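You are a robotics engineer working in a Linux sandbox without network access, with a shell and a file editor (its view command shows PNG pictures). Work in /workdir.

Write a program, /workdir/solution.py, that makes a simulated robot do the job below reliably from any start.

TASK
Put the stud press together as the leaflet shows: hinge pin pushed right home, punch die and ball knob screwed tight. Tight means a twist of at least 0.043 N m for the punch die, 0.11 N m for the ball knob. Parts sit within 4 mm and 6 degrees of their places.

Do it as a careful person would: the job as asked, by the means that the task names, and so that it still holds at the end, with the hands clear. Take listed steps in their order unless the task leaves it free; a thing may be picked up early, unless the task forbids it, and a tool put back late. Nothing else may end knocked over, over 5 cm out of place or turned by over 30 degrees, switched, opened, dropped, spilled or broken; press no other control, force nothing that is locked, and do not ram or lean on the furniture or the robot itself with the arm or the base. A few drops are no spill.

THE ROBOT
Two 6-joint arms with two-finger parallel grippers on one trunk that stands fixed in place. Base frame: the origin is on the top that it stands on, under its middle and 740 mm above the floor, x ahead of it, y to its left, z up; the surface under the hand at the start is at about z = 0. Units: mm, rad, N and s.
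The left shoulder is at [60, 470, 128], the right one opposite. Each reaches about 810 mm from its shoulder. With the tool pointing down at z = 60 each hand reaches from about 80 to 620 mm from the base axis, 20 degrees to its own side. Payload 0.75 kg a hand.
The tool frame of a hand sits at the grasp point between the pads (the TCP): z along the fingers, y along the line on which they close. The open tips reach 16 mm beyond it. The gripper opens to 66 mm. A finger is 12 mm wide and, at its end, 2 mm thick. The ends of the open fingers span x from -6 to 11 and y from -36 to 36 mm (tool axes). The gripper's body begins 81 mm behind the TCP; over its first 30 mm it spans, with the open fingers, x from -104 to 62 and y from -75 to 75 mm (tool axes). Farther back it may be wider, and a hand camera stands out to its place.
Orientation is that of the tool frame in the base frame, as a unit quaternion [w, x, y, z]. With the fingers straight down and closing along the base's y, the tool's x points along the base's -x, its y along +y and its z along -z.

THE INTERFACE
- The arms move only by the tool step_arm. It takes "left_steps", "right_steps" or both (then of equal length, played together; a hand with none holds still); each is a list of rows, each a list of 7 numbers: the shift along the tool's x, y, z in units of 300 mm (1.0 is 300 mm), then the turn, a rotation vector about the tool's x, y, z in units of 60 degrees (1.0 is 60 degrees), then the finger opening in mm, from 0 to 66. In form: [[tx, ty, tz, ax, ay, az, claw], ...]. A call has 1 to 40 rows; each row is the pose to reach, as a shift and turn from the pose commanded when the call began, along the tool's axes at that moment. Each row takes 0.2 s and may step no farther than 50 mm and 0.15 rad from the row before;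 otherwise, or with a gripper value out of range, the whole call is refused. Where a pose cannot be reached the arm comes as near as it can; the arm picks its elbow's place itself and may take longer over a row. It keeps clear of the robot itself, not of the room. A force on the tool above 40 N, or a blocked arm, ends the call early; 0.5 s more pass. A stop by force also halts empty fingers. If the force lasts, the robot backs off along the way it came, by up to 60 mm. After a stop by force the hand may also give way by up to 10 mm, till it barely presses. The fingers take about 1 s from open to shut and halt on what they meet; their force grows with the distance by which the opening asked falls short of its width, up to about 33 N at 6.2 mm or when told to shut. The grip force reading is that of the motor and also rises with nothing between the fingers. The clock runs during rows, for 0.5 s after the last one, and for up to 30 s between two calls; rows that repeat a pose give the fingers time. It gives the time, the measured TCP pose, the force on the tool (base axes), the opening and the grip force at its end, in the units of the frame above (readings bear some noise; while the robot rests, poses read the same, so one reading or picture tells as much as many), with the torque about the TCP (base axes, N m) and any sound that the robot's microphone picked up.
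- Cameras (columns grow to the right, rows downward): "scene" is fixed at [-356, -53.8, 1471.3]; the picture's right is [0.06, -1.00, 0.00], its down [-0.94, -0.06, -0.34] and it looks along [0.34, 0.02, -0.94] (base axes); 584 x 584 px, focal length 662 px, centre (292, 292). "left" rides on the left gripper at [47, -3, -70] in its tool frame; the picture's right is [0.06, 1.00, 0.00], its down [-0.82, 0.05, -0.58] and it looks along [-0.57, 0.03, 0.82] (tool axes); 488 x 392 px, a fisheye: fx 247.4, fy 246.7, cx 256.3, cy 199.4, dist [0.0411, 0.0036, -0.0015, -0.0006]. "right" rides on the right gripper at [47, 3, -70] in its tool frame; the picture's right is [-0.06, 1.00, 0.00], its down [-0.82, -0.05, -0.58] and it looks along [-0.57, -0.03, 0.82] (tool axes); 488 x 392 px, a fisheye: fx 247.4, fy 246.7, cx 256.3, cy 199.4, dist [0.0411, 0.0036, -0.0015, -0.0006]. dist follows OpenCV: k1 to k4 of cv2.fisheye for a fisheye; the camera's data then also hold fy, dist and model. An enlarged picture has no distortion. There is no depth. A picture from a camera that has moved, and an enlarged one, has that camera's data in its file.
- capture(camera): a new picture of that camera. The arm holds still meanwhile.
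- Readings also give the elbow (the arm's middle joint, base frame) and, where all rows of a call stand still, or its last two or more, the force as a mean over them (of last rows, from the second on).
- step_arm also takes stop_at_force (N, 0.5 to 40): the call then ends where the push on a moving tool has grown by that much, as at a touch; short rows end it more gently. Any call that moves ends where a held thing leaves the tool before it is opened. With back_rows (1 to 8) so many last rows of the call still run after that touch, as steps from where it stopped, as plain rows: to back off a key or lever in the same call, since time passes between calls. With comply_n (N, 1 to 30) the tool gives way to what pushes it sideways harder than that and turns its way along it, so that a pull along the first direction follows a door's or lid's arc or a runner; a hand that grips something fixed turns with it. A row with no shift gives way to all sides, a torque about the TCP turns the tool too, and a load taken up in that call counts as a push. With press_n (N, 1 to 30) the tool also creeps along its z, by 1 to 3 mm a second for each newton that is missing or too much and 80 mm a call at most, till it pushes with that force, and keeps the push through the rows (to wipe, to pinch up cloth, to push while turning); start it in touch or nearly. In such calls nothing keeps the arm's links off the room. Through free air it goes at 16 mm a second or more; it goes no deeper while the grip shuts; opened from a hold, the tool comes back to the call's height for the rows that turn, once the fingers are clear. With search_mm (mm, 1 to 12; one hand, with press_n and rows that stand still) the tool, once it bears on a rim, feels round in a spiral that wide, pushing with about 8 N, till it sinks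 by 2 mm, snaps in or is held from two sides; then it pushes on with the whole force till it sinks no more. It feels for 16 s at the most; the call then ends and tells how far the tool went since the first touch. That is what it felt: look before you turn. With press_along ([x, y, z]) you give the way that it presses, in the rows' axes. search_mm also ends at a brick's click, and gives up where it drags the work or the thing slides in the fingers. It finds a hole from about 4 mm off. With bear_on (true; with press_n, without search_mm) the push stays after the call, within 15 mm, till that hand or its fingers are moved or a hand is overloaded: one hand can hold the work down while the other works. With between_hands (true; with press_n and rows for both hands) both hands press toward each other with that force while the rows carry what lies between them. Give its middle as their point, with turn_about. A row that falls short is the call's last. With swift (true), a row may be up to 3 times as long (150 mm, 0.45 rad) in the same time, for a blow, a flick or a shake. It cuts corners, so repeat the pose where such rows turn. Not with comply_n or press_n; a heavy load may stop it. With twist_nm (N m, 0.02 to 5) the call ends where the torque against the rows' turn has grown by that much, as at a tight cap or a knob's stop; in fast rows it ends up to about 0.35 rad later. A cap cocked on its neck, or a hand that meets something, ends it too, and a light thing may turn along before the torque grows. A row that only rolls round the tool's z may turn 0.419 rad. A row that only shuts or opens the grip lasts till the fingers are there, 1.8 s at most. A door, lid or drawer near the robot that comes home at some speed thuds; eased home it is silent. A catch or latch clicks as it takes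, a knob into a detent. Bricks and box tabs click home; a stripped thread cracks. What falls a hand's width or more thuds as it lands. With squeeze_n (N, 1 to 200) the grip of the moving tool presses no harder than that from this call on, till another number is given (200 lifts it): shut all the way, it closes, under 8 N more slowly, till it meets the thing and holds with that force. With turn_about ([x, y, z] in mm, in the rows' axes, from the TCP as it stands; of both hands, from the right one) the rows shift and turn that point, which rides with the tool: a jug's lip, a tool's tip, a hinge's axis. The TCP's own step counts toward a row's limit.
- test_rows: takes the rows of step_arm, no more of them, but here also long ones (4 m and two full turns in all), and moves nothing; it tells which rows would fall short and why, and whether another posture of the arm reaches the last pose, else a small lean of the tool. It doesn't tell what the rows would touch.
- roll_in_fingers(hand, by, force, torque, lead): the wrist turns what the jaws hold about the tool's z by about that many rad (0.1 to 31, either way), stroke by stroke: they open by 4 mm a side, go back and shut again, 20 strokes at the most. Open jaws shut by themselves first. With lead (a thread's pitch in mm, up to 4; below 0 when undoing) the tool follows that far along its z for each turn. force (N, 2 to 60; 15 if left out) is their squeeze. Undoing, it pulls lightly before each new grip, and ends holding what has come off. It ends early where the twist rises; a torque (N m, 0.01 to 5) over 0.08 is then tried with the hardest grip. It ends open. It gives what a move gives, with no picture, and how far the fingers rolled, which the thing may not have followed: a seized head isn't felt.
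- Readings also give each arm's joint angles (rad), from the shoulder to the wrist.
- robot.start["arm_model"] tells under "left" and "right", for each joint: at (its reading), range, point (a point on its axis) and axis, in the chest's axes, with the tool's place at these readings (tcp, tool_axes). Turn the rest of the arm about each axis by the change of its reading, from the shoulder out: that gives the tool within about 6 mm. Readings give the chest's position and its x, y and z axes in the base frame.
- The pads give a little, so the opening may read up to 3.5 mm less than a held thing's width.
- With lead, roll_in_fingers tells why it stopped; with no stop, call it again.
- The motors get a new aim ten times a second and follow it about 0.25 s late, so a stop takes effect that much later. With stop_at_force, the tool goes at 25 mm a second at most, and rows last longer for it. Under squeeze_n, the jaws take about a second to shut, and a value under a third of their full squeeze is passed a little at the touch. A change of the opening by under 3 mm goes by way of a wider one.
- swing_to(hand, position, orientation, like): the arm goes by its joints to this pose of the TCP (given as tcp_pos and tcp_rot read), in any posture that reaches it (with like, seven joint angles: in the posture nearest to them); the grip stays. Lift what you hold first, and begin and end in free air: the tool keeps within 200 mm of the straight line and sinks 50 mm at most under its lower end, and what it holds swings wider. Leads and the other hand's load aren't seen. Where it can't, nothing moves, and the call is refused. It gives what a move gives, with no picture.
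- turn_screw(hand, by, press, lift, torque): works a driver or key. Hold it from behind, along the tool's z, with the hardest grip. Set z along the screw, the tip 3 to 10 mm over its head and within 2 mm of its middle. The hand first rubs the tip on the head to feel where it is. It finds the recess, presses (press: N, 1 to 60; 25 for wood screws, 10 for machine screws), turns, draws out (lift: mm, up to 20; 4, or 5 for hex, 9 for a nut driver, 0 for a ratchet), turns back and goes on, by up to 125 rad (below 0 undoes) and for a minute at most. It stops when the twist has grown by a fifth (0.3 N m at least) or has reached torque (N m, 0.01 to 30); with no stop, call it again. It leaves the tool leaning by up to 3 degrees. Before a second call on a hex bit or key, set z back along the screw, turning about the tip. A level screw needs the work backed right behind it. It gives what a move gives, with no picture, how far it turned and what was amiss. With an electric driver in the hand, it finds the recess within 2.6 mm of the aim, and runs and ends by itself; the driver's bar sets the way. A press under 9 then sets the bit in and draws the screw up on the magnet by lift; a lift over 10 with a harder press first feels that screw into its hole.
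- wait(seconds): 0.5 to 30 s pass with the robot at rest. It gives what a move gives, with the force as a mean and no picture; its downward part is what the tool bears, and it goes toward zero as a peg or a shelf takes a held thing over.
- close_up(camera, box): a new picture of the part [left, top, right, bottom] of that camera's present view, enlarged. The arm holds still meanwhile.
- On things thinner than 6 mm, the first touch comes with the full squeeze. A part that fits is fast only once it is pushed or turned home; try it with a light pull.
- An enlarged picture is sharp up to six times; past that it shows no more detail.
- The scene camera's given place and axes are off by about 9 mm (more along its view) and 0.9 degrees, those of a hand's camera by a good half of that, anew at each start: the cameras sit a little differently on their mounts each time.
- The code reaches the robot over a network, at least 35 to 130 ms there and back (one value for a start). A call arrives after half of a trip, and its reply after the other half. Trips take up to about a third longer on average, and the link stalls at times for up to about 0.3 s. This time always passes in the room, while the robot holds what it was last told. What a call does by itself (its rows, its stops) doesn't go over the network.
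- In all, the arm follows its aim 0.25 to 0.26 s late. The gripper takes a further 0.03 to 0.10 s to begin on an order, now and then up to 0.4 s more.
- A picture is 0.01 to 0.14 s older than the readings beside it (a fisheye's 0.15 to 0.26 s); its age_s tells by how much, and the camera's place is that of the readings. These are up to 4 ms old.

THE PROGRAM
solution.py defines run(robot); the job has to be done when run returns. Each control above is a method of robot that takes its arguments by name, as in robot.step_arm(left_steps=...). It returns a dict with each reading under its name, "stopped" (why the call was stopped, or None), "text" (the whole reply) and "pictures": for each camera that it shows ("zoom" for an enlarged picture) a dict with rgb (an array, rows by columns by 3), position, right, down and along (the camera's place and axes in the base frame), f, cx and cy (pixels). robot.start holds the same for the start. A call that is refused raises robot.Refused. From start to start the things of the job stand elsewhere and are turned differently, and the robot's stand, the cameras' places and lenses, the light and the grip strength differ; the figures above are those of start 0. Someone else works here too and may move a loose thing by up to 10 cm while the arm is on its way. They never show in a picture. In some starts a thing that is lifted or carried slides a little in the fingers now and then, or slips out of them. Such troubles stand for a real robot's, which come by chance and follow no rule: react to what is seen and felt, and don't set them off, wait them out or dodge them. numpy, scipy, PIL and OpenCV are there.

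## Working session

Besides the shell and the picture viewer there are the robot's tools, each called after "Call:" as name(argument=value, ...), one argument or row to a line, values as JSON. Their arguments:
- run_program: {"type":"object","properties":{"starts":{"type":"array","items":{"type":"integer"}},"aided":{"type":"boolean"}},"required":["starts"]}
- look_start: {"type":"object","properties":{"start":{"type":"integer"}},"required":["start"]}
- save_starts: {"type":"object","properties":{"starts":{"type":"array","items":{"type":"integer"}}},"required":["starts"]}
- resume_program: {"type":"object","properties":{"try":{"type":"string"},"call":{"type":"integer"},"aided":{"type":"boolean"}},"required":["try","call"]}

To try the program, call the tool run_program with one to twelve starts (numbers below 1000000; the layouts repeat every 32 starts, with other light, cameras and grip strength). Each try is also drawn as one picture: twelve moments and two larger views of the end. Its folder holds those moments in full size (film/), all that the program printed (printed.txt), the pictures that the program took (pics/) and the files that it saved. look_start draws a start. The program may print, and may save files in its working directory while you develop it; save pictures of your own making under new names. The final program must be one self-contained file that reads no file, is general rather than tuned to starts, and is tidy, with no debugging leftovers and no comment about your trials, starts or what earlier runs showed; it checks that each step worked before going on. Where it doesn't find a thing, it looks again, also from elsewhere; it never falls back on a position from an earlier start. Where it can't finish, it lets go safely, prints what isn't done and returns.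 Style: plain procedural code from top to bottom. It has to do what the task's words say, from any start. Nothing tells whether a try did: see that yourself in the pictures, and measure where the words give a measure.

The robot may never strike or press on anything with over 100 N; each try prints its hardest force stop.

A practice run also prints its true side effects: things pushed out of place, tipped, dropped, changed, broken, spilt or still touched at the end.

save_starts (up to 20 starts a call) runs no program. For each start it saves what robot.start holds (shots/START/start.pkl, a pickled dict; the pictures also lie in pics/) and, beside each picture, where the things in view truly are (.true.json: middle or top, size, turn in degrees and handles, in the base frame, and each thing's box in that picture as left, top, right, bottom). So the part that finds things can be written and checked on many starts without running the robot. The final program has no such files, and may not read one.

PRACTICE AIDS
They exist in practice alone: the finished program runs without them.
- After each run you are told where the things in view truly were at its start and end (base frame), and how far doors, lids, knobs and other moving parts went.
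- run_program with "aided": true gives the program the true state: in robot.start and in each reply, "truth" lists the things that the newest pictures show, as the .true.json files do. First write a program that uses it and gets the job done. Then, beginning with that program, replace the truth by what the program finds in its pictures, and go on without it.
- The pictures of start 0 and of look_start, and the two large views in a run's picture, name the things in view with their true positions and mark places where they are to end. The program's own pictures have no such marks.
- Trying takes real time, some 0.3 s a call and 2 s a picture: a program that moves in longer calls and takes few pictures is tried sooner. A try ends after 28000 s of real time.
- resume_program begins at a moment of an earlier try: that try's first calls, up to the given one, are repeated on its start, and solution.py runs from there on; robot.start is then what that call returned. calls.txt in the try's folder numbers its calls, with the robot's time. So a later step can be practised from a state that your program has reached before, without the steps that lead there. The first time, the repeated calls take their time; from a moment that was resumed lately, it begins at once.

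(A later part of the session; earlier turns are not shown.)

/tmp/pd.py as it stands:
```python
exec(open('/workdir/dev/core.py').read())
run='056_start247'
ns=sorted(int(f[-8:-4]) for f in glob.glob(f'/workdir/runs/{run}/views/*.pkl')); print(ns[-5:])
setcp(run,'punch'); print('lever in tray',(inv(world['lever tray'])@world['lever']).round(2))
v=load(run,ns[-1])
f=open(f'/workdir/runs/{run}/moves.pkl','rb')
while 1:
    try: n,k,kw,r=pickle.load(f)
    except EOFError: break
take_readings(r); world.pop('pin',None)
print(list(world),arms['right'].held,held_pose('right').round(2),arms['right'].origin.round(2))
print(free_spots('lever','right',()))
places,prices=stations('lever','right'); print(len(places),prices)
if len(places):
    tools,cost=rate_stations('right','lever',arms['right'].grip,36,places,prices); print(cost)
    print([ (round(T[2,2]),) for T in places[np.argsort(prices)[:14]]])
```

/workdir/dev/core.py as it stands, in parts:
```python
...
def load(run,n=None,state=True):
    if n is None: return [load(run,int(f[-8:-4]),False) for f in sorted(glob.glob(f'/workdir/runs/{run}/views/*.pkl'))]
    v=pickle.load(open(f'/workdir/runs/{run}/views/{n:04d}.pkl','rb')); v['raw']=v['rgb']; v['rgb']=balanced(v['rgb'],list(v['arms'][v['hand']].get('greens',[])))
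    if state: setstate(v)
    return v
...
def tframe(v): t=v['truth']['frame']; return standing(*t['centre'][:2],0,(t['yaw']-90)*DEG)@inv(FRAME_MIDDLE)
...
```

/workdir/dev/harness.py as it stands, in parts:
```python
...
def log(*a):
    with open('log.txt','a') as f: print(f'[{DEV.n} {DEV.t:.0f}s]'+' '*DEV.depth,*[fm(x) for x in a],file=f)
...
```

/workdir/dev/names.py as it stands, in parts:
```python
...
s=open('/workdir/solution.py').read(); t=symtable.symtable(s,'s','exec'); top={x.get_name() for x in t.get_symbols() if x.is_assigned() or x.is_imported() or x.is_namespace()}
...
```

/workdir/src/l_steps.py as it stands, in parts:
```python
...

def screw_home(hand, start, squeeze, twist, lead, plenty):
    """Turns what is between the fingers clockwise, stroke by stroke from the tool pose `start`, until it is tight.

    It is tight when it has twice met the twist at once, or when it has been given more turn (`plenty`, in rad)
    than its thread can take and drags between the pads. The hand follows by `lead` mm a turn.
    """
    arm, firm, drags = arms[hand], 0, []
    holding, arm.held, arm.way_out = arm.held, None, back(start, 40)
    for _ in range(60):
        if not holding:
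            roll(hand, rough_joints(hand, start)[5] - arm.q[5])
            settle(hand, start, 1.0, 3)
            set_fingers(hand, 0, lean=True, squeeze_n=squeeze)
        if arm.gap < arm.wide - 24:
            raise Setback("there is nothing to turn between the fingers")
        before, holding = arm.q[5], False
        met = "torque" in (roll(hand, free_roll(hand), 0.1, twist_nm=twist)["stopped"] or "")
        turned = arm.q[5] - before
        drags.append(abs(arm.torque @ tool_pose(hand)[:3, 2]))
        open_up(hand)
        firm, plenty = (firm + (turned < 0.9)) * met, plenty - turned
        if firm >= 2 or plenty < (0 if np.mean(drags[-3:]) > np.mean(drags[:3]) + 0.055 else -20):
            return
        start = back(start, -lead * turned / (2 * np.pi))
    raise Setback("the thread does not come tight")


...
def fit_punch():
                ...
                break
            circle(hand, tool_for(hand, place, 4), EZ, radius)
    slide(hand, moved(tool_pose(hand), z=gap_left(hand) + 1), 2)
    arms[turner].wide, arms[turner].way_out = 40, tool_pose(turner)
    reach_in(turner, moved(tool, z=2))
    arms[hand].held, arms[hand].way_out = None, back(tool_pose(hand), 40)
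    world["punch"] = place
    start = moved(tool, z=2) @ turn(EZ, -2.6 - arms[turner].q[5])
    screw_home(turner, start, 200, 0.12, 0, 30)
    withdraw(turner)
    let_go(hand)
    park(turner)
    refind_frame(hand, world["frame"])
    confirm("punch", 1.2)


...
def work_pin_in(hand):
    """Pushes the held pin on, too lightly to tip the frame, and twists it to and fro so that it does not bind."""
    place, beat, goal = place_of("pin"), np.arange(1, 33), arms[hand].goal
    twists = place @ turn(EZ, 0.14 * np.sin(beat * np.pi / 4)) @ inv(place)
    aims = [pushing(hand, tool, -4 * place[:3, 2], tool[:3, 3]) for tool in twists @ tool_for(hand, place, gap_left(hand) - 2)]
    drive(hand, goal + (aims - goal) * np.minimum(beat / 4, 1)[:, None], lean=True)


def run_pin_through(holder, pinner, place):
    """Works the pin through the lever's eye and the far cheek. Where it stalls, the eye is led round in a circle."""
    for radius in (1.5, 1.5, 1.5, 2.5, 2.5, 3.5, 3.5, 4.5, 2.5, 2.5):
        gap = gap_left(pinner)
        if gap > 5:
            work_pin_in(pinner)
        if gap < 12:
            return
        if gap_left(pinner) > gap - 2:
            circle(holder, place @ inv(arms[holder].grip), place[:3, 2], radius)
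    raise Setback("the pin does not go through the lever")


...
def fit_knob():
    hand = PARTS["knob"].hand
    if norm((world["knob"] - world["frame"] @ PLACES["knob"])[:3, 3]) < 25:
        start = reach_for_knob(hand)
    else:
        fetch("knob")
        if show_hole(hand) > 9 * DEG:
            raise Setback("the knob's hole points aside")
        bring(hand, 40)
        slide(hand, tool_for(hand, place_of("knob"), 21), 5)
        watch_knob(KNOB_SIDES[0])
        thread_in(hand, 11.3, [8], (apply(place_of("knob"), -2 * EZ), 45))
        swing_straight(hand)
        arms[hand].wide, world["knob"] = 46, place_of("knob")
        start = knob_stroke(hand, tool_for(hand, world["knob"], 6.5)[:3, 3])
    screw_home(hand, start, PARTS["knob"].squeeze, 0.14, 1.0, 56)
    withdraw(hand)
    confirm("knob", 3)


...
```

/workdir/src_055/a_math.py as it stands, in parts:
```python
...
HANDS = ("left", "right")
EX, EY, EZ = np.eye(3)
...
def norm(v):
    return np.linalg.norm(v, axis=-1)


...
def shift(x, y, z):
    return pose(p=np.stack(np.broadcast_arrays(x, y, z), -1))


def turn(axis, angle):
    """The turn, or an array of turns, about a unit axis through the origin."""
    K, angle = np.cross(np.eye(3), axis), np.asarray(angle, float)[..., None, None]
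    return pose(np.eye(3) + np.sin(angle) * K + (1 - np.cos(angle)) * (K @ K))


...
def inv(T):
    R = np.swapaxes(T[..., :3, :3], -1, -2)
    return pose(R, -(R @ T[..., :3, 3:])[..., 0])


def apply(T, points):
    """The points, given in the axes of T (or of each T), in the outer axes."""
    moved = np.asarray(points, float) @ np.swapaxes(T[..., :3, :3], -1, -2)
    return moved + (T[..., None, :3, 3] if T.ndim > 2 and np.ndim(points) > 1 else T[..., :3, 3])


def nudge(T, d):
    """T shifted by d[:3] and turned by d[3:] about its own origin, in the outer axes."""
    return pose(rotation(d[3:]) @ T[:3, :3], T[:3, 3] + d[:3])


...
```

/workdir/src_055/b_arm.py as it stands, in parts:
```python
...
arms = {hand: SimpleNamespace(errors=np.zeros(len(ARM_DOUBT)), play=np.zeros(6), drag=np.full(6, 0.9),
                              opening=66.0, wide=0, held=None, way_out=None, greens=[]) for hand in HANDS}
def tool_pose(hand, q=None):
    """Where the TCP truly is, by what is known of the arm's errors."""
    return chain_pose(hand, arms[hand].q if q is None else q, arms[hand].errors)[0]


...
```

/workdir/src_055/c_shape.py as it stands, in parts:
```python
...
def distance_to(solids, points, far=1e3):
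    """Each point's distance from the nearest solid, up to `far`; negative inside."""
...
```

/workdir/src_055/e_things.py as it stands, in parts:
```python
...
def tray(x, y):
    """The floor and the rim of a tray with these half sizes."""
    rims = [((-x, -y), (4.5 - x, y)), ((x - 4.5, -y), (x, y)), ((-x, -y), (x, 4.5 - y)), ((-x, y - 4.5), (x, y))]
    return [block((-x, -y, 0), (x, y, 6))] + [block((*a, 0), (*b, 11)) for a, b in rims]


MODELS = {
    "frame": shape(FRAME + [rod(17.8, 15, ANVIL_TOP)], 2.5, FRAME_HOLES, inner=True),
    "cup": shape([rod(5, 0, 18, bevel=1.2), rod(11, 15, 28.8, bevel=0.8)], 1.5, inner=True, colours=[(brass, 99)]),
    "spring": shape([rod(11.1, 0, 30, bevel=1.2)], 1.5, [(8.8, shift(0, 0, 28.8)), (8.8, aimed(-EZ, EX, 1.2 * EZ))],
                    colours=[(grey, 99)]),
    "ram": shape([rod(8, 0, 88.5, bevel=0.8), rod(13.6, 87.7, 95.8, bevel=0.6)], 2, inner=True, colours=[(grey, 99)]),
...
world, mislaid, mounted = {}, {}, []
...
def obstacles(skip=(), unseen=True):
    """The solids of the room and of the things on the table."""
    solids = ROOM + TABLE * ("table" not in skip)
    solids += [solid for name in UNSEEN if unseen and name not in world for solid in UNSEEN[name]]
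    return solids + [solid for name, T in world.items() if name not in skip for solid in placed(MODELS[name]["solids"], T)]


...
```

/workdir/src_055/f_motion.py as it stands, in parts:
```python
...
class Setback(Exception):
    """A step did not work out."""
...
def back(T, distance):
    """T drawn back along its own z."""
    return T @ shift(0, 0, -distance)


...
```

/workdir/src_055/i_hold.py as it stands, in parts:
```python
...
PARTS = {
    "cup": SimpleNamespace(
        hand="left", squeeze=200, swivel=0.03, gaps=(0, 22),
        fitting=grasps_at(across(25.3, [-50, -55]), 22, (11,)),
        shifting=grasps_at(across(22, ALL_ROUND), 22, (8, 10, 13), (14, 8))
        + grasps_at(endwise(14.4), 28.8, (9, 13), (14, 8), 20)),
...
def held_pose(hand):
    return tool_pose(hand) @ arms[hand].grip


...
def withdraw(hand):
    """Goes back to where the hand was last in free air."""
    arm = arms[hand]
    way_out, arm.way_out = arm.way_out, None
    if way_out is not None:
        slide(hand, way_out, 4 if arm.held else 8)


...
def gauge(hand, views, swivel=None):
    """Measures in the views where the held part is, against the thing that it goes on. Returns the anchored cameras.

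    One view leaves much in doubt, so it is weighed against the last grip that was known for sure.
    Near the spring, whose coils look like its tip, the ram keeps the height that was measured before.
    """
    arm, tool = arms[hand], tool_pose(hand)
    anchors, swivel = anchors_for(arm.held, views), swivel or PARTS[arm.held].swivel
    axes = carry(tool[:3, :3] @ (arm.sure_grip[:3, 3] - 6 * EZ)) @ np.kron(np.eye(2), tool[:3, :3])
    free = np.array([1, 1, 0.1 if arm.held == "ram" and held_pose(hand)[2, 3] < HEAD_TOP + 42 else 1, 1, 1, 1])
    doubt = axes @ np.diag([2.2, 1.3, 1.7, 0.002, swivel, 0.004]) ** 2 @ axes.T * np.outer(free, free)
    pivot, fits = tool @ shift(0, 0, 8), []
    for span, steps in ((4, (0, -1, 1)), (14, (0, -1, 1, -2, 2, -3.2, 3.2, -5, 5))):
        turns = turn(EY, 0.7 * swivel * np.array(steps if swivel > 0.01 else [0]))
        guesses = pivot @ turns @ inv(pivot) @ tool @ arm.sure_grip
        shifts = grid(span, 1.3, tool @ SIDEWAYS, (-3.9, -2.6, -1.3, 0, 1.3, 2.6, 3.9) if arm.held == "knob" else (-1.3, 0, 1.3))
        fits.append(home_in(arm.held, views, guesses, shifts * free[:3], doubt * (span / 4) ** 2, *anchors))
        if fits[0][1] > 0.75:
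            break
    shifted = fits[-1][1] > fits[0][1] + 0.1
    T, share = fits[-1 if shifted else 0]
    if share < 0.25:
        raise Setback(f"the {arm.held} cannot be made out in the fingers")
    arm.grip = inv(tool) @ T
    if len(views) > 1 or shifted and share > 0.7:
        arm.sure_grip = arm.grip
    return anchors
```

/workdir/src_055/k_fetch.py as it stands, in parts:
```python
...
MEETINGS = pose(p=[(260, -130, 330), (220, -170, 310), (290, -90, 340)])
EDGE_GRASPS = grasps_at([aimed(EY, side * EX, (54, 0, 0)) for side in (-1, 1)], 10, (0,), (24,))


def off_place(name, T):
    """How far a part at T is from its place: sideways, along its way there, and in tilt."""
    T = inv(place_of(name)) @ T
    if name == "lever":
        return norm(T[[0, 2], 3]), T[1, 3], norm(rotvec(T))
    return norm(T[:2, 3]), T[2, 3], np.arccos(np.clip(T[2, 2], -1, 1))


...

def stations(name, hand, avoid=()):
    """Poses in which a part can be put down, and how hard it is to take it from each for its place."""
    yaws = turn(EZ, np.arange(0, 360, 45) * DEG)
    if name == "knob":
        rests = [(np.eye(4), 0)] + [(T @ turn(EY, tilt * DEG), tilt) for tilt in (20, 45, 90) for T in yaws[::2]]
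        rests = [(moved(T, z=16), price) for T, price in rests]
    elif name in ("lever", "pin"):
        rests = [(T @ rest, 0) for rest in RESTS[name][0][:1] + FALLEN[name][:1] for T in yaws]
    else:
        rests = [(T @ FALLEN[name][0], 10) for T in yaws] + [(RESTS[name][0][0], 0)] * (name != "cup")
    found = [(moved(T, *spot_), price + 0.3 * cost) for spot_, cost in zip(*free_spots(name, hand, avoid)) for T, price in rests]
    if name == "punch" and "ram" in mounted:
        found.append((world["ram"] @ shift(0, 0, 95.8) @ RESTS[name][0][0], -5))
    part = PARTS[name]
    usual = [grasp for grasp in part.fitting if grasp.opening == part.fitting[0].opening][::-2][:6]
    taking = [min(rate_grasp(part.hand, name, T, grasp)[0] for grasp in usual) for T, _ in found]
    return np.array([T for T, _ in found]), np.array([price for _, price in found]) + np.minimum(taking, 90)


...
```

View /tmp/m.png

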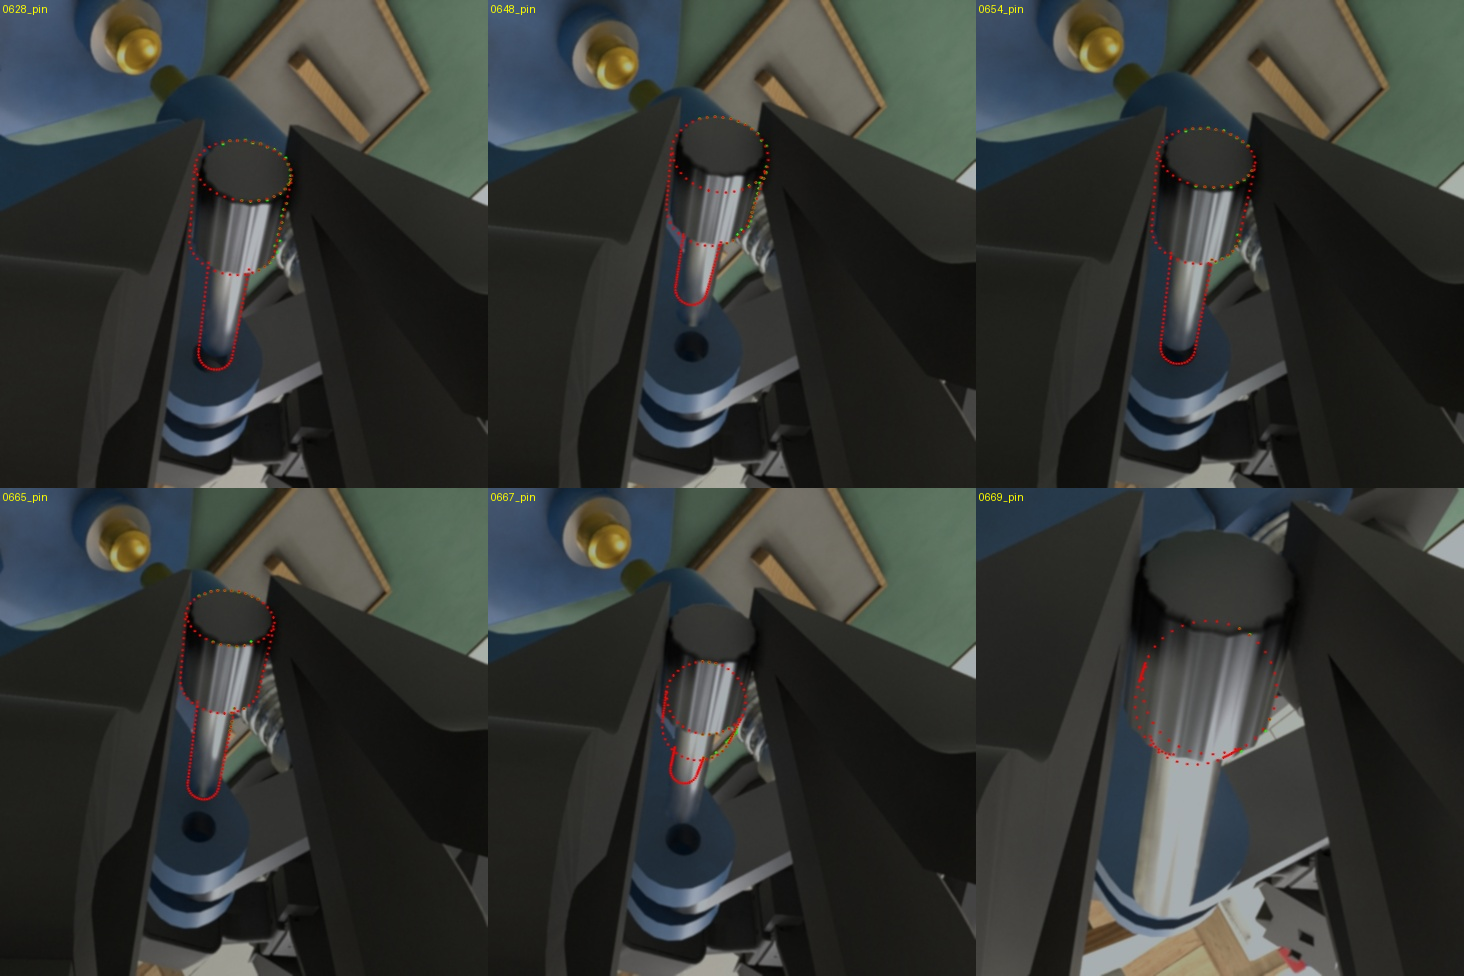

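```bash
cd /workdir && sed -n 218,262p runs/056_start247/log.txt | cut -c1-220; for r in runs/056_start*; do echo $r; awk '/>> fit_punch/{p=1} /CHECKPOINT punch/{p=0} p' $r/log.txt | grep -E "roll \['right', [0-9]|torque|left the tool" | sed -E "s/.*roll \['right', ([0-9.]+), 'q5', ([-0-9.]+), 'T', ([-0-9.]+), 'gap', ([0-9.]+), ([0-9.]+).*/q\2 T\3/; s/.*(torque).*/STOP/; s/.*left the tool.*/LEFT/" | tr '\n' ' '; echo; done
```

```text
[283 585s]  gauge punch aside 1.2 gap 14.0 tilt 0.1 lag [0.1 0.1 0.2] fingers 13.2
[284 587s]  hover punch aside 0.3 gap 13.1 tilt 0.3 lag [-0.4 -0.1 -0.2] fingers 13.2
[286 596s]       fit ram [286] 0.95 moved [-0.2, -0.4, -0.1, 0.0, 0.1, 0.1]
[292 603s]  hover punch aside 0.5 gap 3.7 tilt 0.5 lag [0.3 0.1 0.7] fingers 13.2
[293 603s]       fit frame [293] 0.55 moved [-0.4, -1.0, 0.4, -0.1, 0.1, 0.2]
[293 603s]       fit ram [293] 0.9 moved [0.2, 0.9, -0.2, -0.3, 0.2, 0.3]
[293 603s]  ram_lift -0.2
[297 608s]  >> screw_home right 200 0.12 0 30
[298 610s]   roll ['right', -2.57, 'q5', -2.59, 'T', 0.08, 'gap', 40.0, 0.0, 'tcp', [0.4, -0.8, 189.2]]
[303 623s]   roll ['right', 5.31, 'q5', 2.69, 'T', -0.17, 'gap', 26.0, 22.2, 'tcp', [2.0, -0.2, 189.5]]
[306 628s]   roll ['right', -5.3, 'q5', -2.59, 'T', 0.08, 'gap', 40.0, 0.0, 'tcp', [1.2, 0.9, 192.7]]
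[311 647s]   roll ['right', 5.3, 'q5', 2.69, 'T', -0.13, 'gap', 26.0, 21.4, 'tcp', [1.4, -1.1, 192.3]]
[314 652s]   roll ['right', -5.3, 'q5', -2.59, 'T', 0.11, 'gap', 40.0, 0.1, 'tcp', [1.9, -1.7, 191.5]]
[319 668s]   roll ['right', 5.29, 'q5', 2.69, 'T', -0.1, 'gap', 26.0, 21.8, 'tcp', [-1.1, 0.9, 191.7]]
[322 674s]   roll ['right', -5.3, 'q5', -2.59, 'T', 0.09, 'gap', 40.0, 0.1, 'tcp', [-1.1, 1.1, 192.0]]
[326 693s]   roll ['right', 5.3, 'q5', 2.7, 'T', -0.25, 'gap', 26.0, 22.2, 'tcp', [0.3, -0.9, 191.0]]
[329 699s]   roll ['right', -5.3, 'q5', -2.59, 'T', 0.11, 'gap', 40.0, 0.1, 'tcp', [0.8, -1.6, 191.0]]
[334 710s]      > step_arm {'twist_nm': 0.12} stopped in row 14 (right hand): the torque grew by the amount asked; the commanded pose is now the measured one []
[334 710s]   roll ['right', 5.31, 'q5', -0.84, 'T', 0.2, 'gap', 26.0, 22.0, 'tcp', [1.7, -0.7, 190.6]]
[337 714s]   roll ['right', -1.76, 'q5', -2.6, 'T', 0.09, 'gap', 40.0, 0.0, 'tcp', [1.1, -0.7, 190.5]]
[342 720s]      > step_arm {'twist_nm': 0.12} stopped in row 4 (right hand): the torque grew by the amount asked; the commanded pose is now the measured one []
[342 720s]   roll ['right', 5.31, 'q5', -2.2, 'T', 0.31, 'gap', 26.0, 22.1, 'tcp', [0.6, 0.4, 189.8]]
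[345 723s]   roll ['right', -0.39, 'q5', -2.59, 'T', 0.11, 'gap', 40.0, 0.0, 'tcp', [0.8, 0.4, 190.1]]
[350 732s]      > step_arm {'twist_nm': 0.12} stopped in row 10 (right hand): the torque grew by the amount asked; the commanded pose is now the measured one []
[350 732s]   roll ['right', 5.29, 'q5', -1.49, 'T', 0.3, 'gap', 26.0, 21.8, 'tcp', [-1.4, -0.8, 190.0]]
[353 736s]   roll ['right', -1.1, 'q5', -2.59, 'T', 0.07, 'gap', 40.0, 0.0, 'tcp', [-1.9, -0.8, 190.1]]
[358 746s]      > step_arm {'twist_nm': 0.12} stopped in row 18 (right hand): the held thing left the tool; the commanded pose is now the measured one []
[358 746s]   roll ['right', 5.3, 'q5', -0.36, 'T', 0.11, 'gap', 0.0, 17.2, 'tcp', [17.7, 0.6, 190.4]]
[361 751s]   roll ['right', -2.24, 'q5', -2.58, 'T', 0.45, 'gap', 39.8, 0.1, 'tcp', [33.3, 15.8, 193.3]]
[363 756s]      > step_arm {} stopped in row 7 (right hand): the arm was blocked; the commanded pose is now the measured one []
[365 759s]   !!! SETBACK there is nothing to turn between the fingers whole>fit_punch>screw_home>_sb
[365 759s] >> clear_hands
[374 786s] search_frame [True, 0.75, [170.8, 4.0], -44.61]
[374 786s] >> locate punch
[378 792s]       fit frame [376] 0.79 moved [0.2, 1.1, 0.0, 0.2, 0.3, 0.0]
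[378 792s]       fit frame [378] 0.74 moved [-0.1, 1.4, -0.7, 0.1, 0.2, 0.1]
[378 792s]  anchors_for ['punch', [0.15, 0.15], '']
[378 792s]       fit punch [376, 378] 0.73 moved [-0.2, -1.1, 0.0, 1.1, 0.3, 0.2]
[378 792s]  inspect ['punch', True, [[204.7, -30.5, 85.2], 'z', [-0.01, 0.02, -1.0], 'aside 1.1 gap -0.0 tilt 1.1', 'TRUE [206.0, -32.0, 85.0] in frame [0.4, 0.0, 85.0] yaw 166.0 tilt 0']]
[378 792s] >> fit_punch
[378 792s]  choose_grasp ['punch', 4.21, [0.0, 29, 'tool z', [-0.6, -0.8, -0.2]]]
[378 792s]  >> take left punch
[380 796s]        fit punch [380] 0.64 moved [0.8, 0.7, -0.6, -0.1, -0.2, -0.2]
[389 806s]  take [13.6, 22.2]
[391 809s]       fit ram [391] 0.91 moved [0.1, 0.1, 0.2, 0.0, 0.0, 0.1]
runs/056_start224
q2.7 T-0.1 q2.68 T-0.14 q2.69 T-0.05 q2.68 T-0.15 q2.7 T-0.22 q2.69 T-0.22 
runs/056_start225
q2.7 T-0.15 q2.7 T-0.13 q2.68 T-0.12 q2.7 T-0.22 q2.7 T-0.17 q2.69 T-0.24 
runs/056_start227
q2.69 T-0.09 q2.69 T-0.09 q2.69 T-0.07 q2.69 T-0.24 q2.7 T-0.2 q2.69 T-0.26 
runs/056_start230
q2.69 T-0.13 q2.7 T-0.08 q2.69 T-0.11 q2.69 T-0.2 q2.7 T-0.21 q2.69 T-0.19 
runs/056_start234
q2.69 T-0.12 q2.69 T-0.04 q2.69 T-0.09 q2.69 T-0.2 STOP q-0.5 T0.16 q2.69 T-0.18 q2.69 T-0.16 
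runs/056_start243
q2.69 T-0.11 q2.7 T-0.14 q2.69 T-0.1 q2.68 T-0.2 q2.69 T-0.2 q2.68 T-0.21 
runs/056_start245
q2.7 T-0.11 q2.7 T-0.13 q2.69 T-0.12 q2.69 T-0.23 q2.69 T-0.19 q2.7 T-0.21 
runs/056_start246
q2.69 T-0.09 q2.69 T-0.17 q2.68 T-0.1 q2.68 T-0.17 q2.69 T-0.2 q2.69 T-0.16 
runs/056_start247
q2.69 T-0.17 q2.69 T-0.13 q2.69 T-0.1 q2.7 T-0.25 STOP q-0.84 T0.2 STOP q-2.2 T0.31 STOP q-1.49 T0.3 LEFT q-0.36 T0.11 q2.69 T-0.17 q2.69 T-0.17 q2.7 T-0.22 q2.69 T-0.24 q2.68 T-0.25 q2.7 T-0.21 q2.7 T-0.23 q2.69 T-0.25 q2.69 T-0.18 q2.68 T-0.19 
runs/056_start248
q2.68 T-0.08 q2.69 T-0.07 q2.69 T-0.09 STOP q2.61 T0.22 q2.69 T-0.2 q2.69 T-0.16 
runs/056_start249
q2.69 T-0.07 q2.69 T-0.09 q2.69 T-0.06 q2.69 T-0.2 STOP q-1.55 T0.21 q2.69 T-0.23 q2.69 T-0.21 
runs/056_start30
q2.69 T-0.09 q2.68 T-0.16 q2.69 T-0.16 q2.69 T-0.17 q2.69 T-0.22 q2.68 T-0.2 
```

```bash
cd /workdir && for r in runs/054_start* runs/053_start*; do echo -n "$r: "; awk '/>> fit_punch/{p=1} /CHECKPOINT punch/{p=0} p' $r/log.txt | grep -E "roll \['right', [0-9]|torque|left the tool" | sed -E "s/.*roll \['right', ([0-9.]+), 'q5', ([-0-9.]+), 'T', ([-0-9.]+), 'gap', ([0-9.]+), ([0-9.]+).*/q\2 T\3/; s/.*(torque).*/STOP/; s/.*left the tool.*/LEFT/" | tr '\n' ' '; echo; done; grep -n "squeeze=2[0-9]" src_05*/i_hold.py | grep -v knob | cut -c1-100
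```

```text
runs/054_start130: q2.69 T-0.05 q2.68 T-0.11 q2.7 T-0.1 q2.68 T-0.19 q2.7 T-0.19 q2.69 T-0.25 
runs/054_start140: q2.69 T-0.07 q2.69 T-0.09 q2.69 T-0.09 q2.69 T-0.21 q2.7 T-0.22 q2.69 T-0.17 
runs/054_start143: q2.69 T-0.07 q2.69 T-0.11 q2.69 T-0.09 STOP q2.06 T0.19 STOP q-2.39 T0.23 STOP q-2.46 T0.25 
runs/054_start37: q2.7 T-0.13 q2.7 T-0.11 q2.68 T-0.12 q2.68 T-0.2 q2.69 T-0.25 q2.7 T-0.23 
runs/054_start43: q2.69 T-0.13 q2.7 T-0.11 q2.68 T-0.13 q2.69 T-0.22 q2.69 T-0.21 q2.69 T-0.23 
runs/054_start45: q2.69 T-0.1 q2.69 T-0.12 q2.68 T-0.15 q2.69 T-0.22 q2.68 T-0.24 q2.69 T-0.21 
runs/054_start46: q2.7 T-0.14 q2.69 T-0.12 q2.69 T-0.09 q2.69 T-0.16 q2.68 T-0.17 q2.69 T-0.18 q2.68 T-0.11 q2.69 T-0.12 q2.69 T-0.16 q2.7 T-0.16 
runs/054_start48: q2.69 T-0.21 q2.69 T-0.18 q2.69 T-0.16 q2.69 T-0.2 q2.7 T-0.26 STOP q0.5 T0.18 q2.69 T-0.18 q2.7 T-0.19 q2.69 T-0.22 q2.69 T-0.24 
runs/054_start49: q2.69 T-0.09 q2.69 T-0.08 q2.69 T-0.09 q2.68 T-0.23 q2.7 T-0.16 q2.69 T-0.17 
runs/054_start50: q2.69 T-0.1 q2.69 T-0.13 q2.7 T-0.13 q2.69 T-0.25 q2.68 T-0.2 q2.69 T-0.21 
runs/054_start52: q2.69 T-0.08 q2.69 T-0.13 q2.69 T-0.09 q2.68 T-0.24 q2.69 T-0.27 q2.69 T-0.17 
runs/054_start58: q2.7 T-0.09 q2.69 T-0.09 q2.69 T-0.06 q2.69 T-0.18 q2.69 T-0.19 q2.69 T-0.23 
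runs/053_start16: LEFT LEFT 
runs/053_start17: q2.69 T-0.17 q2.69 T-0.1 q2.69 T-0.09 q2.69 T-0.24 STOP q-1.31 T0.17 q2.69 T-0.18 q2.69 T-0.18 
runs/053_start18: q2.69 T-0.11 q2.68 T-0.11 q2.68 T-0.08 q2.7 T-0.13 q2.69 T-0.1 q2.7 T-0.08 q2.69 T-0.12 q2.69 T-0.09 q2.69 T-0.09 q2.69 T-0.14 q2.69 T-0.1 q2.68 T-0.15 q2.69 T-0.11 q2.7 T-0.24 q2.68 T-0.18 q2.69 T-0.18 
runs/053_start19: q2.69 T-0.07 q2.69 T-0.08 q2.69 T-0.1 q2.7 T-0.12 q2.7 T-0.13 q2.69 T-0.13 q2.69 T-0.18 
runs/053_start20: 
runs/053_start21: q2.69 T-0.12 q2.7 T-0.09 q2.7 T-0.06 q2.69 T-0.24 q2.69 T-0.22 STOP q-2.54 T0.19 STOP q-1.14 T0.22 STOP q-0.73 T0.19 STOP q-1.35 T0.17 
runs/053_start22: q2.69 T-0.12 q2.7 T-0.06 q2.69 T-0.11 q2.69 T-0.22 q2.68 T-0.17 q2.69 T-0.19 
runs/053_start23: LEFT LEFT q2.7 T-0.11 q2.7 T-0.12 q2.69 T-0.09 q2.69 T-0.21 q2.69 T-0.17 q2.7 T-0.21 
runs/053_start24: q2.69 T-0.06 q2.69 T-0.09 q2.68 T-0.09 q2.68 T-0.16 q2.69 T-0.15 q2.68 T-0.19 
runs/053_start25: q2.7 T-0.11 q2.69 T-0.08 q2.7 T-0.12 q2.7 T-0.16 q2.69 T-0.11 q2.69 T-0.21 
runs/053_start26: q2.69 T-0.1 q2.7 T-0.09 q2.69 T-0.08 q2.68 T-0.16 q2.68 T-0.2 q2.69 T-0.15 
runs/053_start27: q2.69 T-0.1 q2.69 T-0.1 q2.7 T-0.09 q2.68 T-0.2 q2.69 T-0.19 q2.69 T-0.23 
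src_050/i_hold.py:31:        hand="left", squeeze=200, swivel=0.03, gaps=(0, 22),
src_050/i_hold.py:35:        hand="left", squeeze=200, swivel=0.012, gaps=(0, 15),
src_050/i_hold.py:40:        hand="left", squeeze=200, swivel=0.1, gaps=(0, 45, 95),
src_050/i_hold.py:46:        hand="left", squeeze=20, swivel=0.03, gaps=(0, 14),
src_050/i_hold.py:50:        hand="right", squeeze=200, swivel=0.1, gaps=(0, 28),
src_050/i_hold.py:54:        hand="left", squeeze=200, swivel=0.1, gaps=(8, 45),
src_050/i_hold.py:60:        hand="right", squeeze=24, swivel=0.002, gaps=(0, 30),
src_051/i_hold.py:31:        hand="left", squeeze=200, swivel=0.03, gaps=(0, 22),
src_051/i_hold.py:35:        hand="left", squeeze=200, swivel=0.012, gaps=(0, 15),
src_051/i_hold.py:40:        hand="left", squeeze=200, swivel=0.1, gaps=(0, 45, 95),
src_051/i_hold.py:46:        hand="left", squeeze=20, swivel=0.03, gaps=(0, 14),
src_051/i_hold.py:50:        hand="right", squeeze=200, swivel=0.1, gaps=(0, 28),
src_051/i_hold.py:54:        hand="left", squeeze=200, swivel=0.1, gaps=(8, 45),
src_051/i_hold.py:60:        hand="right", squeeze=24, swivel=0.002, gaps=(0, 30),
src_052/i_hold.py:40:        hand="left", squeeze=200, swivel=0.03, gaps=(0, 22),
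src_052/i_hold.py:45:        hand="left", squeeze=200, swivel=0.012, gaps=(0, 15),
src_052/i_hold.py:51:        hand="left", squeeze=200, swivel=0.1, gaps=(0, 45, 95),
src_052/i_hold.py:58:        hand="left", squeeze=20, swivel=0.03, gaps=(0, 14),
src_052/i_hold.py:63:        hand="right", squeeze=200, swivel=0.1, gaps=(0, 28),
src_052/i_hold.py:69:        hand="left", squeeze=200, swivel=0.1, gaps=(8, 45),
src_052/i_hold.py:75:        hand="right", squeeze=24, swivel=0.002, gaps=(0, 30),
src_053/i_hold.py:41:        hand="left", squeeze=200, swivel=0.03, gaps=(0, 22),
src_053/i_hold.py:46:        hand="left", squeeze=200, swivel=0.012, gaps=(0, 15),
src_053/i_hold.py:52:        hand="left", squeeze=200, swivel=0.1, gaps=(0, 45, 95),
src_053/i_hold.py:59:        hand="left", squeeze=20, swivel=0.03, gaps=(0, 14),
src_053/i_hold.py:64:        hand="right", squeeze=200, swivel=0.1, gaps=(0, 28),
src_053/i_hold.py:71:        hand="left", squeeze=200, swivel=0.1, gaps=(8, 45),
src_053/i_hold.py:77:        hand="right", squeeze=24, swivel=0.002, gaps=(0, 30),
src_054/i_hold.py:41:        hand="left", squeeze=200, swivel=0.03, gaps=(0, 22),
src_054/i_hold.py:46:        hand="left", squeeze=200, swivel=0.012, gaps=(0, 15),
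src_054/i_hold.py:52:        hand="left", squeeze=200, swivel=0.1, gaps=(0, 45, 95),
src_054/i_hold.py:60:        hand="left", squeeze=20, swivel=0.03, gaps=(0, 14),
src_054/i_hold.py:65:        hand="right", squeeze=200, swivel=0.1, gaps=(0, 28),
src_054/i_hold.py:72:        hand="left", squeeze=200, swivel=0.1, gaps=(8, 45),
src_054/i_hold.py:78:        hand="right", squeeze=24, swivel=0.002, gaps=(0, 30),
src_055/i_hold.py:41:        hand="left", squeeze=200, swivel=0.03, gaps=(0, 22),
src_055/i_hold.py:46:        hand="left", squeeze=200, swivel=0.012, gaps=(0, 15),
src_055/i_hold.py:52:        hand="left", squeeze=200, swivel=0.1, gaps=(0, 45, 95),
src_055/i_hold.py:60:        hand="left", squeeze=23, swivel=0.03, gaps=(0, 14),
src_055/i_hold.py:65:        hand="right", squeeze=200, swivel=0.1, gaps=(0, 28),
src_055/i_hold.py:72:        hand="left", squeeze=200, swivel=0.1, gaps=(8, 45),
src_055/i_hold.py:78:        hand="right", squeeze=24, swivel=0.002, gaps=(0, 30),
```

```bash
cd /workdir && cp -r src src_056 && cat > /tmp/e1.py <<'E'
def sub(f,a,b):
    p='/workdir/src/'+f; s=open(p).read(); assert s.count(a)==1,(f,a,s.count(a)); open(p,'w').write(s.replace(a,b))
sub('k_fetch.py','''10, (0,), (24,))

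''','''10, (0,), (24,))

# How the lever can lie on the two rails of its tray: either way round, and either face up.
LEVER_BEDS = (shift(15, 0, 23) @ turn(EZ, [[0], [np.pi]]) @ turn(EX, [0, np.pi]) @ shift(-89.7, -24.6, 0)).reshape(-1, 4, 4)

''')
sub('k_fetch.py','''def stations(name, hand, avoid=()):''','''def free_beds(avoid):
    """The poses in which the lever has room on its tray."""
    beds = []
    for T in world["lever tray"] @ LEVER_BEDS:
        rim = apply(T, MODELS["lever"]["edges"][::5, :3])
        if distance_to(obstacles(["lever", "lever tray"]), rim, 20).min() > 5 and all(norm(rim - p).min() > 40 for p in avoid):
            beds.append(T)
    return beds


def stations(name, hand, avoid=()):''')
sub('k_fetch.py','''    if name == "punch" and "ram" in mounted:
        found''','''    if name == "lever":
        found += [(T, 0) for T in free_beds(avoid)]
    if name == "punch" and "ram" in mounted:
        found''')
sub('i_hold.py','''    shifted = fits[-1][1] > fits[0][1] + 0.1
''','''    shifted = fits[-1][1] > fits[0][1] * (1.13 + 0.016 * norm((fits[-1][0] - fits[0][0])[:3, 3]))
''')
sub('i_hold.py','''    One view leaves much in doubt, so it is weighed against the last grip that was known for sure.
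''','''    One view leaves much in doubt, so it is weighed against the last grip that was known for sure:
    the farther the part seems to have slid from that, the better it has to fit.
''')
sub('l_steps.py','''def screw_home(hand, start, squeeze, twist, lead, plenty):
    """Turns what is between the fingers clockwise, stroke by stroke from the tool pose `start`, until it is tight.

    It is tight when it has twice met the twist at once, or when it has been given more turn (`plenty`, in rad)
    than its thread can take and drags between the pads. The hand follows by `lead` mm a turn.
    """
''','''def check_hold(hand):
    """Backs the hand off if its fingers have shut on nothing."""
    if arms[hand].gap < arms[hand].wide - 24:
        arms[hand].way_out = back(tool_pose(hand), 40)
        withdraw(hand)
        raise Setback("there is nothing to turn between the fingers")


def screw_home(hand, start, squeeze, twist, within, plenty, lead=0.0):
    """Turns what is between the fingers clockwise, stroke by stroke from the tool pose `start`, until it is tight.

    It is tight when two strokes have met the twist `within` so many rad, or when it has been given more turn
    (`plenty`, in rad) than its thread can take and drags between the pads. The hand follows by `lead` mm a turn.
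    """
''')
sub('l_steps.py','''        if arm.gap < arm.wide - 24:
            raise Setback("there is nothing to turn between the fingers")
        before''','''        check_hold(hand)
        before''')
sub('l_steps.py','''        turned = arm.q[5] - before
''','''        check_hold(hand)
        turned = arm.q[5] - before
''')
sub('l_steps.py','(firm + (turned < 0.9)) * met','(firm + (turned < within)) * met')
sub('l_steps.py','screw_home(turner, start, 200, 0.12, 0, 30)','screw_home(turner, start, squeeze=200, twist=0.12, within=5.5, plenty=30)')
sub('l_steps.py','screw_home(hand, start, PARTS["knob"].squeeze, 0.14, 1.0, 56)','screw_home(hand, start, squeeze=PARTS["knob"].squeeze, twist=0.14, within=0.9, plenty=56, lead=1.0)')
sub('l_steps.py','''            work_pin_in(pinner)
        if gap < 12:''','''            work_pin_in(pinner)
        if off_place("pin", held_pose(pinner))[0] > 7.5:
            raise Setback("the pin has missed its hole")
        if gap < 12:''')
E
python3 /tmp/e1.py && python3 /tmp/pd.py; grep -h "work_pin_in" runs/05*/log.txt runs/049*/log.txt | awk '{print $6}' | sort -n | tail -8; grep -n "def turn" -A8 src/a_math.py
```

```text
[802, 830, 844, 846, 851]
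lever in tray [[ -1.    -0.    -0.   104.74]
 [  0.    -1.     0.    24.65]
 [ -0.     0.     1.    24.2 ]
 [  0.     0.     0.     1.  ]]
['leaflet', 'die tray', 'knob', 'cup', 'spring', 'ram', 'punch', 'lever tray', 'frame'] lever [[  0.71   0.01  -0.71 166.22]
 [ -0.71  -0.02  -0.71  10.7 ]
 [ -0.02   1.    -0.   251.1 ]
 [  0.     0.     0.     1.  ]] [[  0.88  -0.48  -0.04 171.08]
 [ -0.47  -0.88   0.05 -62.58]
 [ -0.06  -0.03  -1.    26.12]
 [  0.     0.     0.     1.  ]]
(array([[375., 395.,   0.]]), array([65.3]))
20 [109.59 109.59 109.59 109.59 109.59 109.59 109.59 109.59 109.59 109.59 109.59 109.59 109.59 109.59 109.59 109.59   1.56   1.77   1.96   1.75]
[2.87  inf  inf 2.82  inf  inf  inf  inf  inf  inf  inf  inf  inf  inf]
[(1,), (-1,), (-1,), (1,), (1,), (1,), (1,), (1,), (-1,), (-1,), (-1,), (-1,), (1,), (1,)]
5.0
5.1
5.2
5.3
5.5
5.7
8.4
8.4
58:def turn(axis, angle):
59-    """The turn, or an array of turns, about a unit axis through the origin."""
60-    K, angle = np.cross(np.eye(3), axis), np.asarray(angle, float)[..., None, None]
61-    return pose(np.eye(3) + np.sin(angle) * K + (1 - np.cos(angle)) * (K @ K))
62-
63-
64-SPINS = turn(EZ, np.arange(0, 360, 10) * DEG)
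65-
66-
```

```bash
cd /workdir && cat > /tmp/wide2.py <<'E'
import glob,re,pickle,numpy as np
exec(open('/workdir/dev/core.py').read())
for f in sorted(glob.glob('/workdir/runs/049_*/log.txt')+glob.glob('/workdir/runs/05*/log.txt')):
    L=open(f).read().split('\n'); run=f.split('/')[3]
    for i,l in enumerate(L):
        m=re.search(r' gauge (\w+) aside',l)
        if m and i>2 and f'fit {m.group(1)}' in L[i-1] and f'fit {m.group(1)}' in L[i-2] and L[i-1].split()[0]==L[i-2].split()[0]:
            a,b=[re.search(r'(\[[\d, ]+\]) ([\d.]+) moved (.*)',x) for x in L[i-2:i]]
            s0,s1=float(a.group(2)),float(b.group(2)); m0,m1=np.array(eval(a.group(3))),np.array(eval(b.group(3)))
            old=s1>s0+0.1; new=s1>s0*(1.13+0.016*norm((m1-m0)[:3]))
            if old!=new:
                name=m.group(1); v=load(run,eval(a.group(1))[-1]); hand=[h for h in HANDS if arms[h].held==name][0]
                G=tool_pose(hand)@arms[hand].sure_grip; t=v['truth']
                E=[]
                for mm in (m0,m1):
                    T=nudge(G,mm/[1,1,1,57,57,57])
                    E.append((apply(inv(world['frame'])@T,MODELS[name]['middle'])-apply(inv(tframe(v)),t[name]['centre'])).round(1) if name in t and 'frame' in t else None)
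                print(run,name,a.group(1),s0,s1,'old',old,'new',new,'err narrow',E[0],'wide',E[1])
E
python3 /tmp/wide2.py
```

```text
049_start11 punch [362] 0.54 0.62 old False new True err narrow [-0.2 -1.4  1. ] wide [-0.1 -0.4  0.4]
049_start8 pin [446] 0.71 0.81 old True new False err narrow [ 0.8 -0.8 -2. ] wide [ 2.4 -2.3 -5.2]
050_start3 spring [199, 200] 0.58 0.66 old False new True err narrow [ 0.9  0.9 -0.2] wide [ 0.9  0.9 -0.2]
050_start34 pin [436] 0.61 0.72 old True new False err narrow [-1.3  2.2  0.4] wide [ 2.1 -1.5 -6.6]
050_start5 ram [230, 231] 0.64 0.74 old False new True err narrow [0.  1.  0.2] wide [ 0.2  1.  -0.1]
051_start70 pin [449] 0.65 0.75 old False new True err narrow [-3.   2.6  1. ] wide [-2.7  2.3  1.2]
052_start105 spring [139, 140] 0.51 0.61 old False new True err narrow [ 0.1 -0.2  2.7] wide [-0.2  0.2 -0.3]
052_start110 cup [323, 324] 0.64 0.73 old False new True err narrow [-0.3  1.  -0.5] wide [-0.3  1.  -0.5]
053_start26 pin [418] 0.48 0.6 old True new False err narrow [-0.2  3.3  2.6] wide [ 0.4  4.6 -0.6]
053_start26 pin [424] 0.51 0.6 old False new True err narrow [-0.2  1.9  2.5] wide [-0.9  2.2  2.7]
053_start26 pin [499] 0.56 0.69 old True new False err narrow [-1.4  1.4  1.1] wide [ 2.7 -2.4 -7.2]
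054_start49 ram [217, 218] 0.67 0.8 old True new False err narrow [ 0.8 -0.4  8.7] wide [ 0.6 -0.3  1.3]
054_start49 punch [293] 0.49 0.59 old False new True err narrow [1.1 0.1 0. ] wide [1.1 0.1 0.1]
056_start247 pin [667] 0.58 0.72 old True new False err narrow [-1.2  3.2  0.9] wide [  8.4 -14.7  -9.4]
```

```bash
cd /workdir && cat > /tmp/e2.py <<'E'
def sub(f,a,b):
    p='/workdir/src/'+f; s=open(p).read(); assert s.count(a)==1,(f,a,s.count(a)); open(p,'w').write(s.replace(a,b))
sub('i_hold.py','''    shifted = fits[-1][1] > fits[0][1] * (1.13 + 0.016 * norm((fits[-1][0] - fits[0][0])[:3, 3]))
''','''    shifted = fits[-1][1] > fits[0][1] * (1.13 + 0.016 * norm((fits[-1][0] - fits[0][0])[:3, 3]) / len(views) ** 2)
''')
E
python3 /tmp/e2.py; python3 dev/names.py; awk 'length>130{print FILENAME": "FNR}' src/*.py; python3 dev/build.py all; cat dev/all.py; cp -r src src_057
```

```text
unused local R shape
unused local one shape
unused local other shape
unused local along find_edges
unused local marks paced
unused local doubt find_leaflet
unused local lookup plan_search
unused local tilts near_poses
unused local rolls near_poses
unused local long near_poses
unused local heights spot
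unused local solids go_and_see
unused local stand set_frame
unused local anchors inspect
unused local doubt inspect
unused local shifts inspect
unused local sways inspect
unused local usual stations
unused local T restage
unused local name way_ahead
unused local tools fit_pin
unused local m draw
unused local r draw
unused campose
unused rect
unused sheet
unused st
unused toview
long lines [2897, 2903, 2909, 2914, 2928, 2936, 2941, 2952, 2953, 2956, 2967, 2970, 2974, 2978, 2984, 2992, 2995, 3002, 3006, 3017, 3018, 3022, 3032, 3035, 3056, 3060, 3061, 3074]
3104 lines
def run(robot): whole(robot)
```

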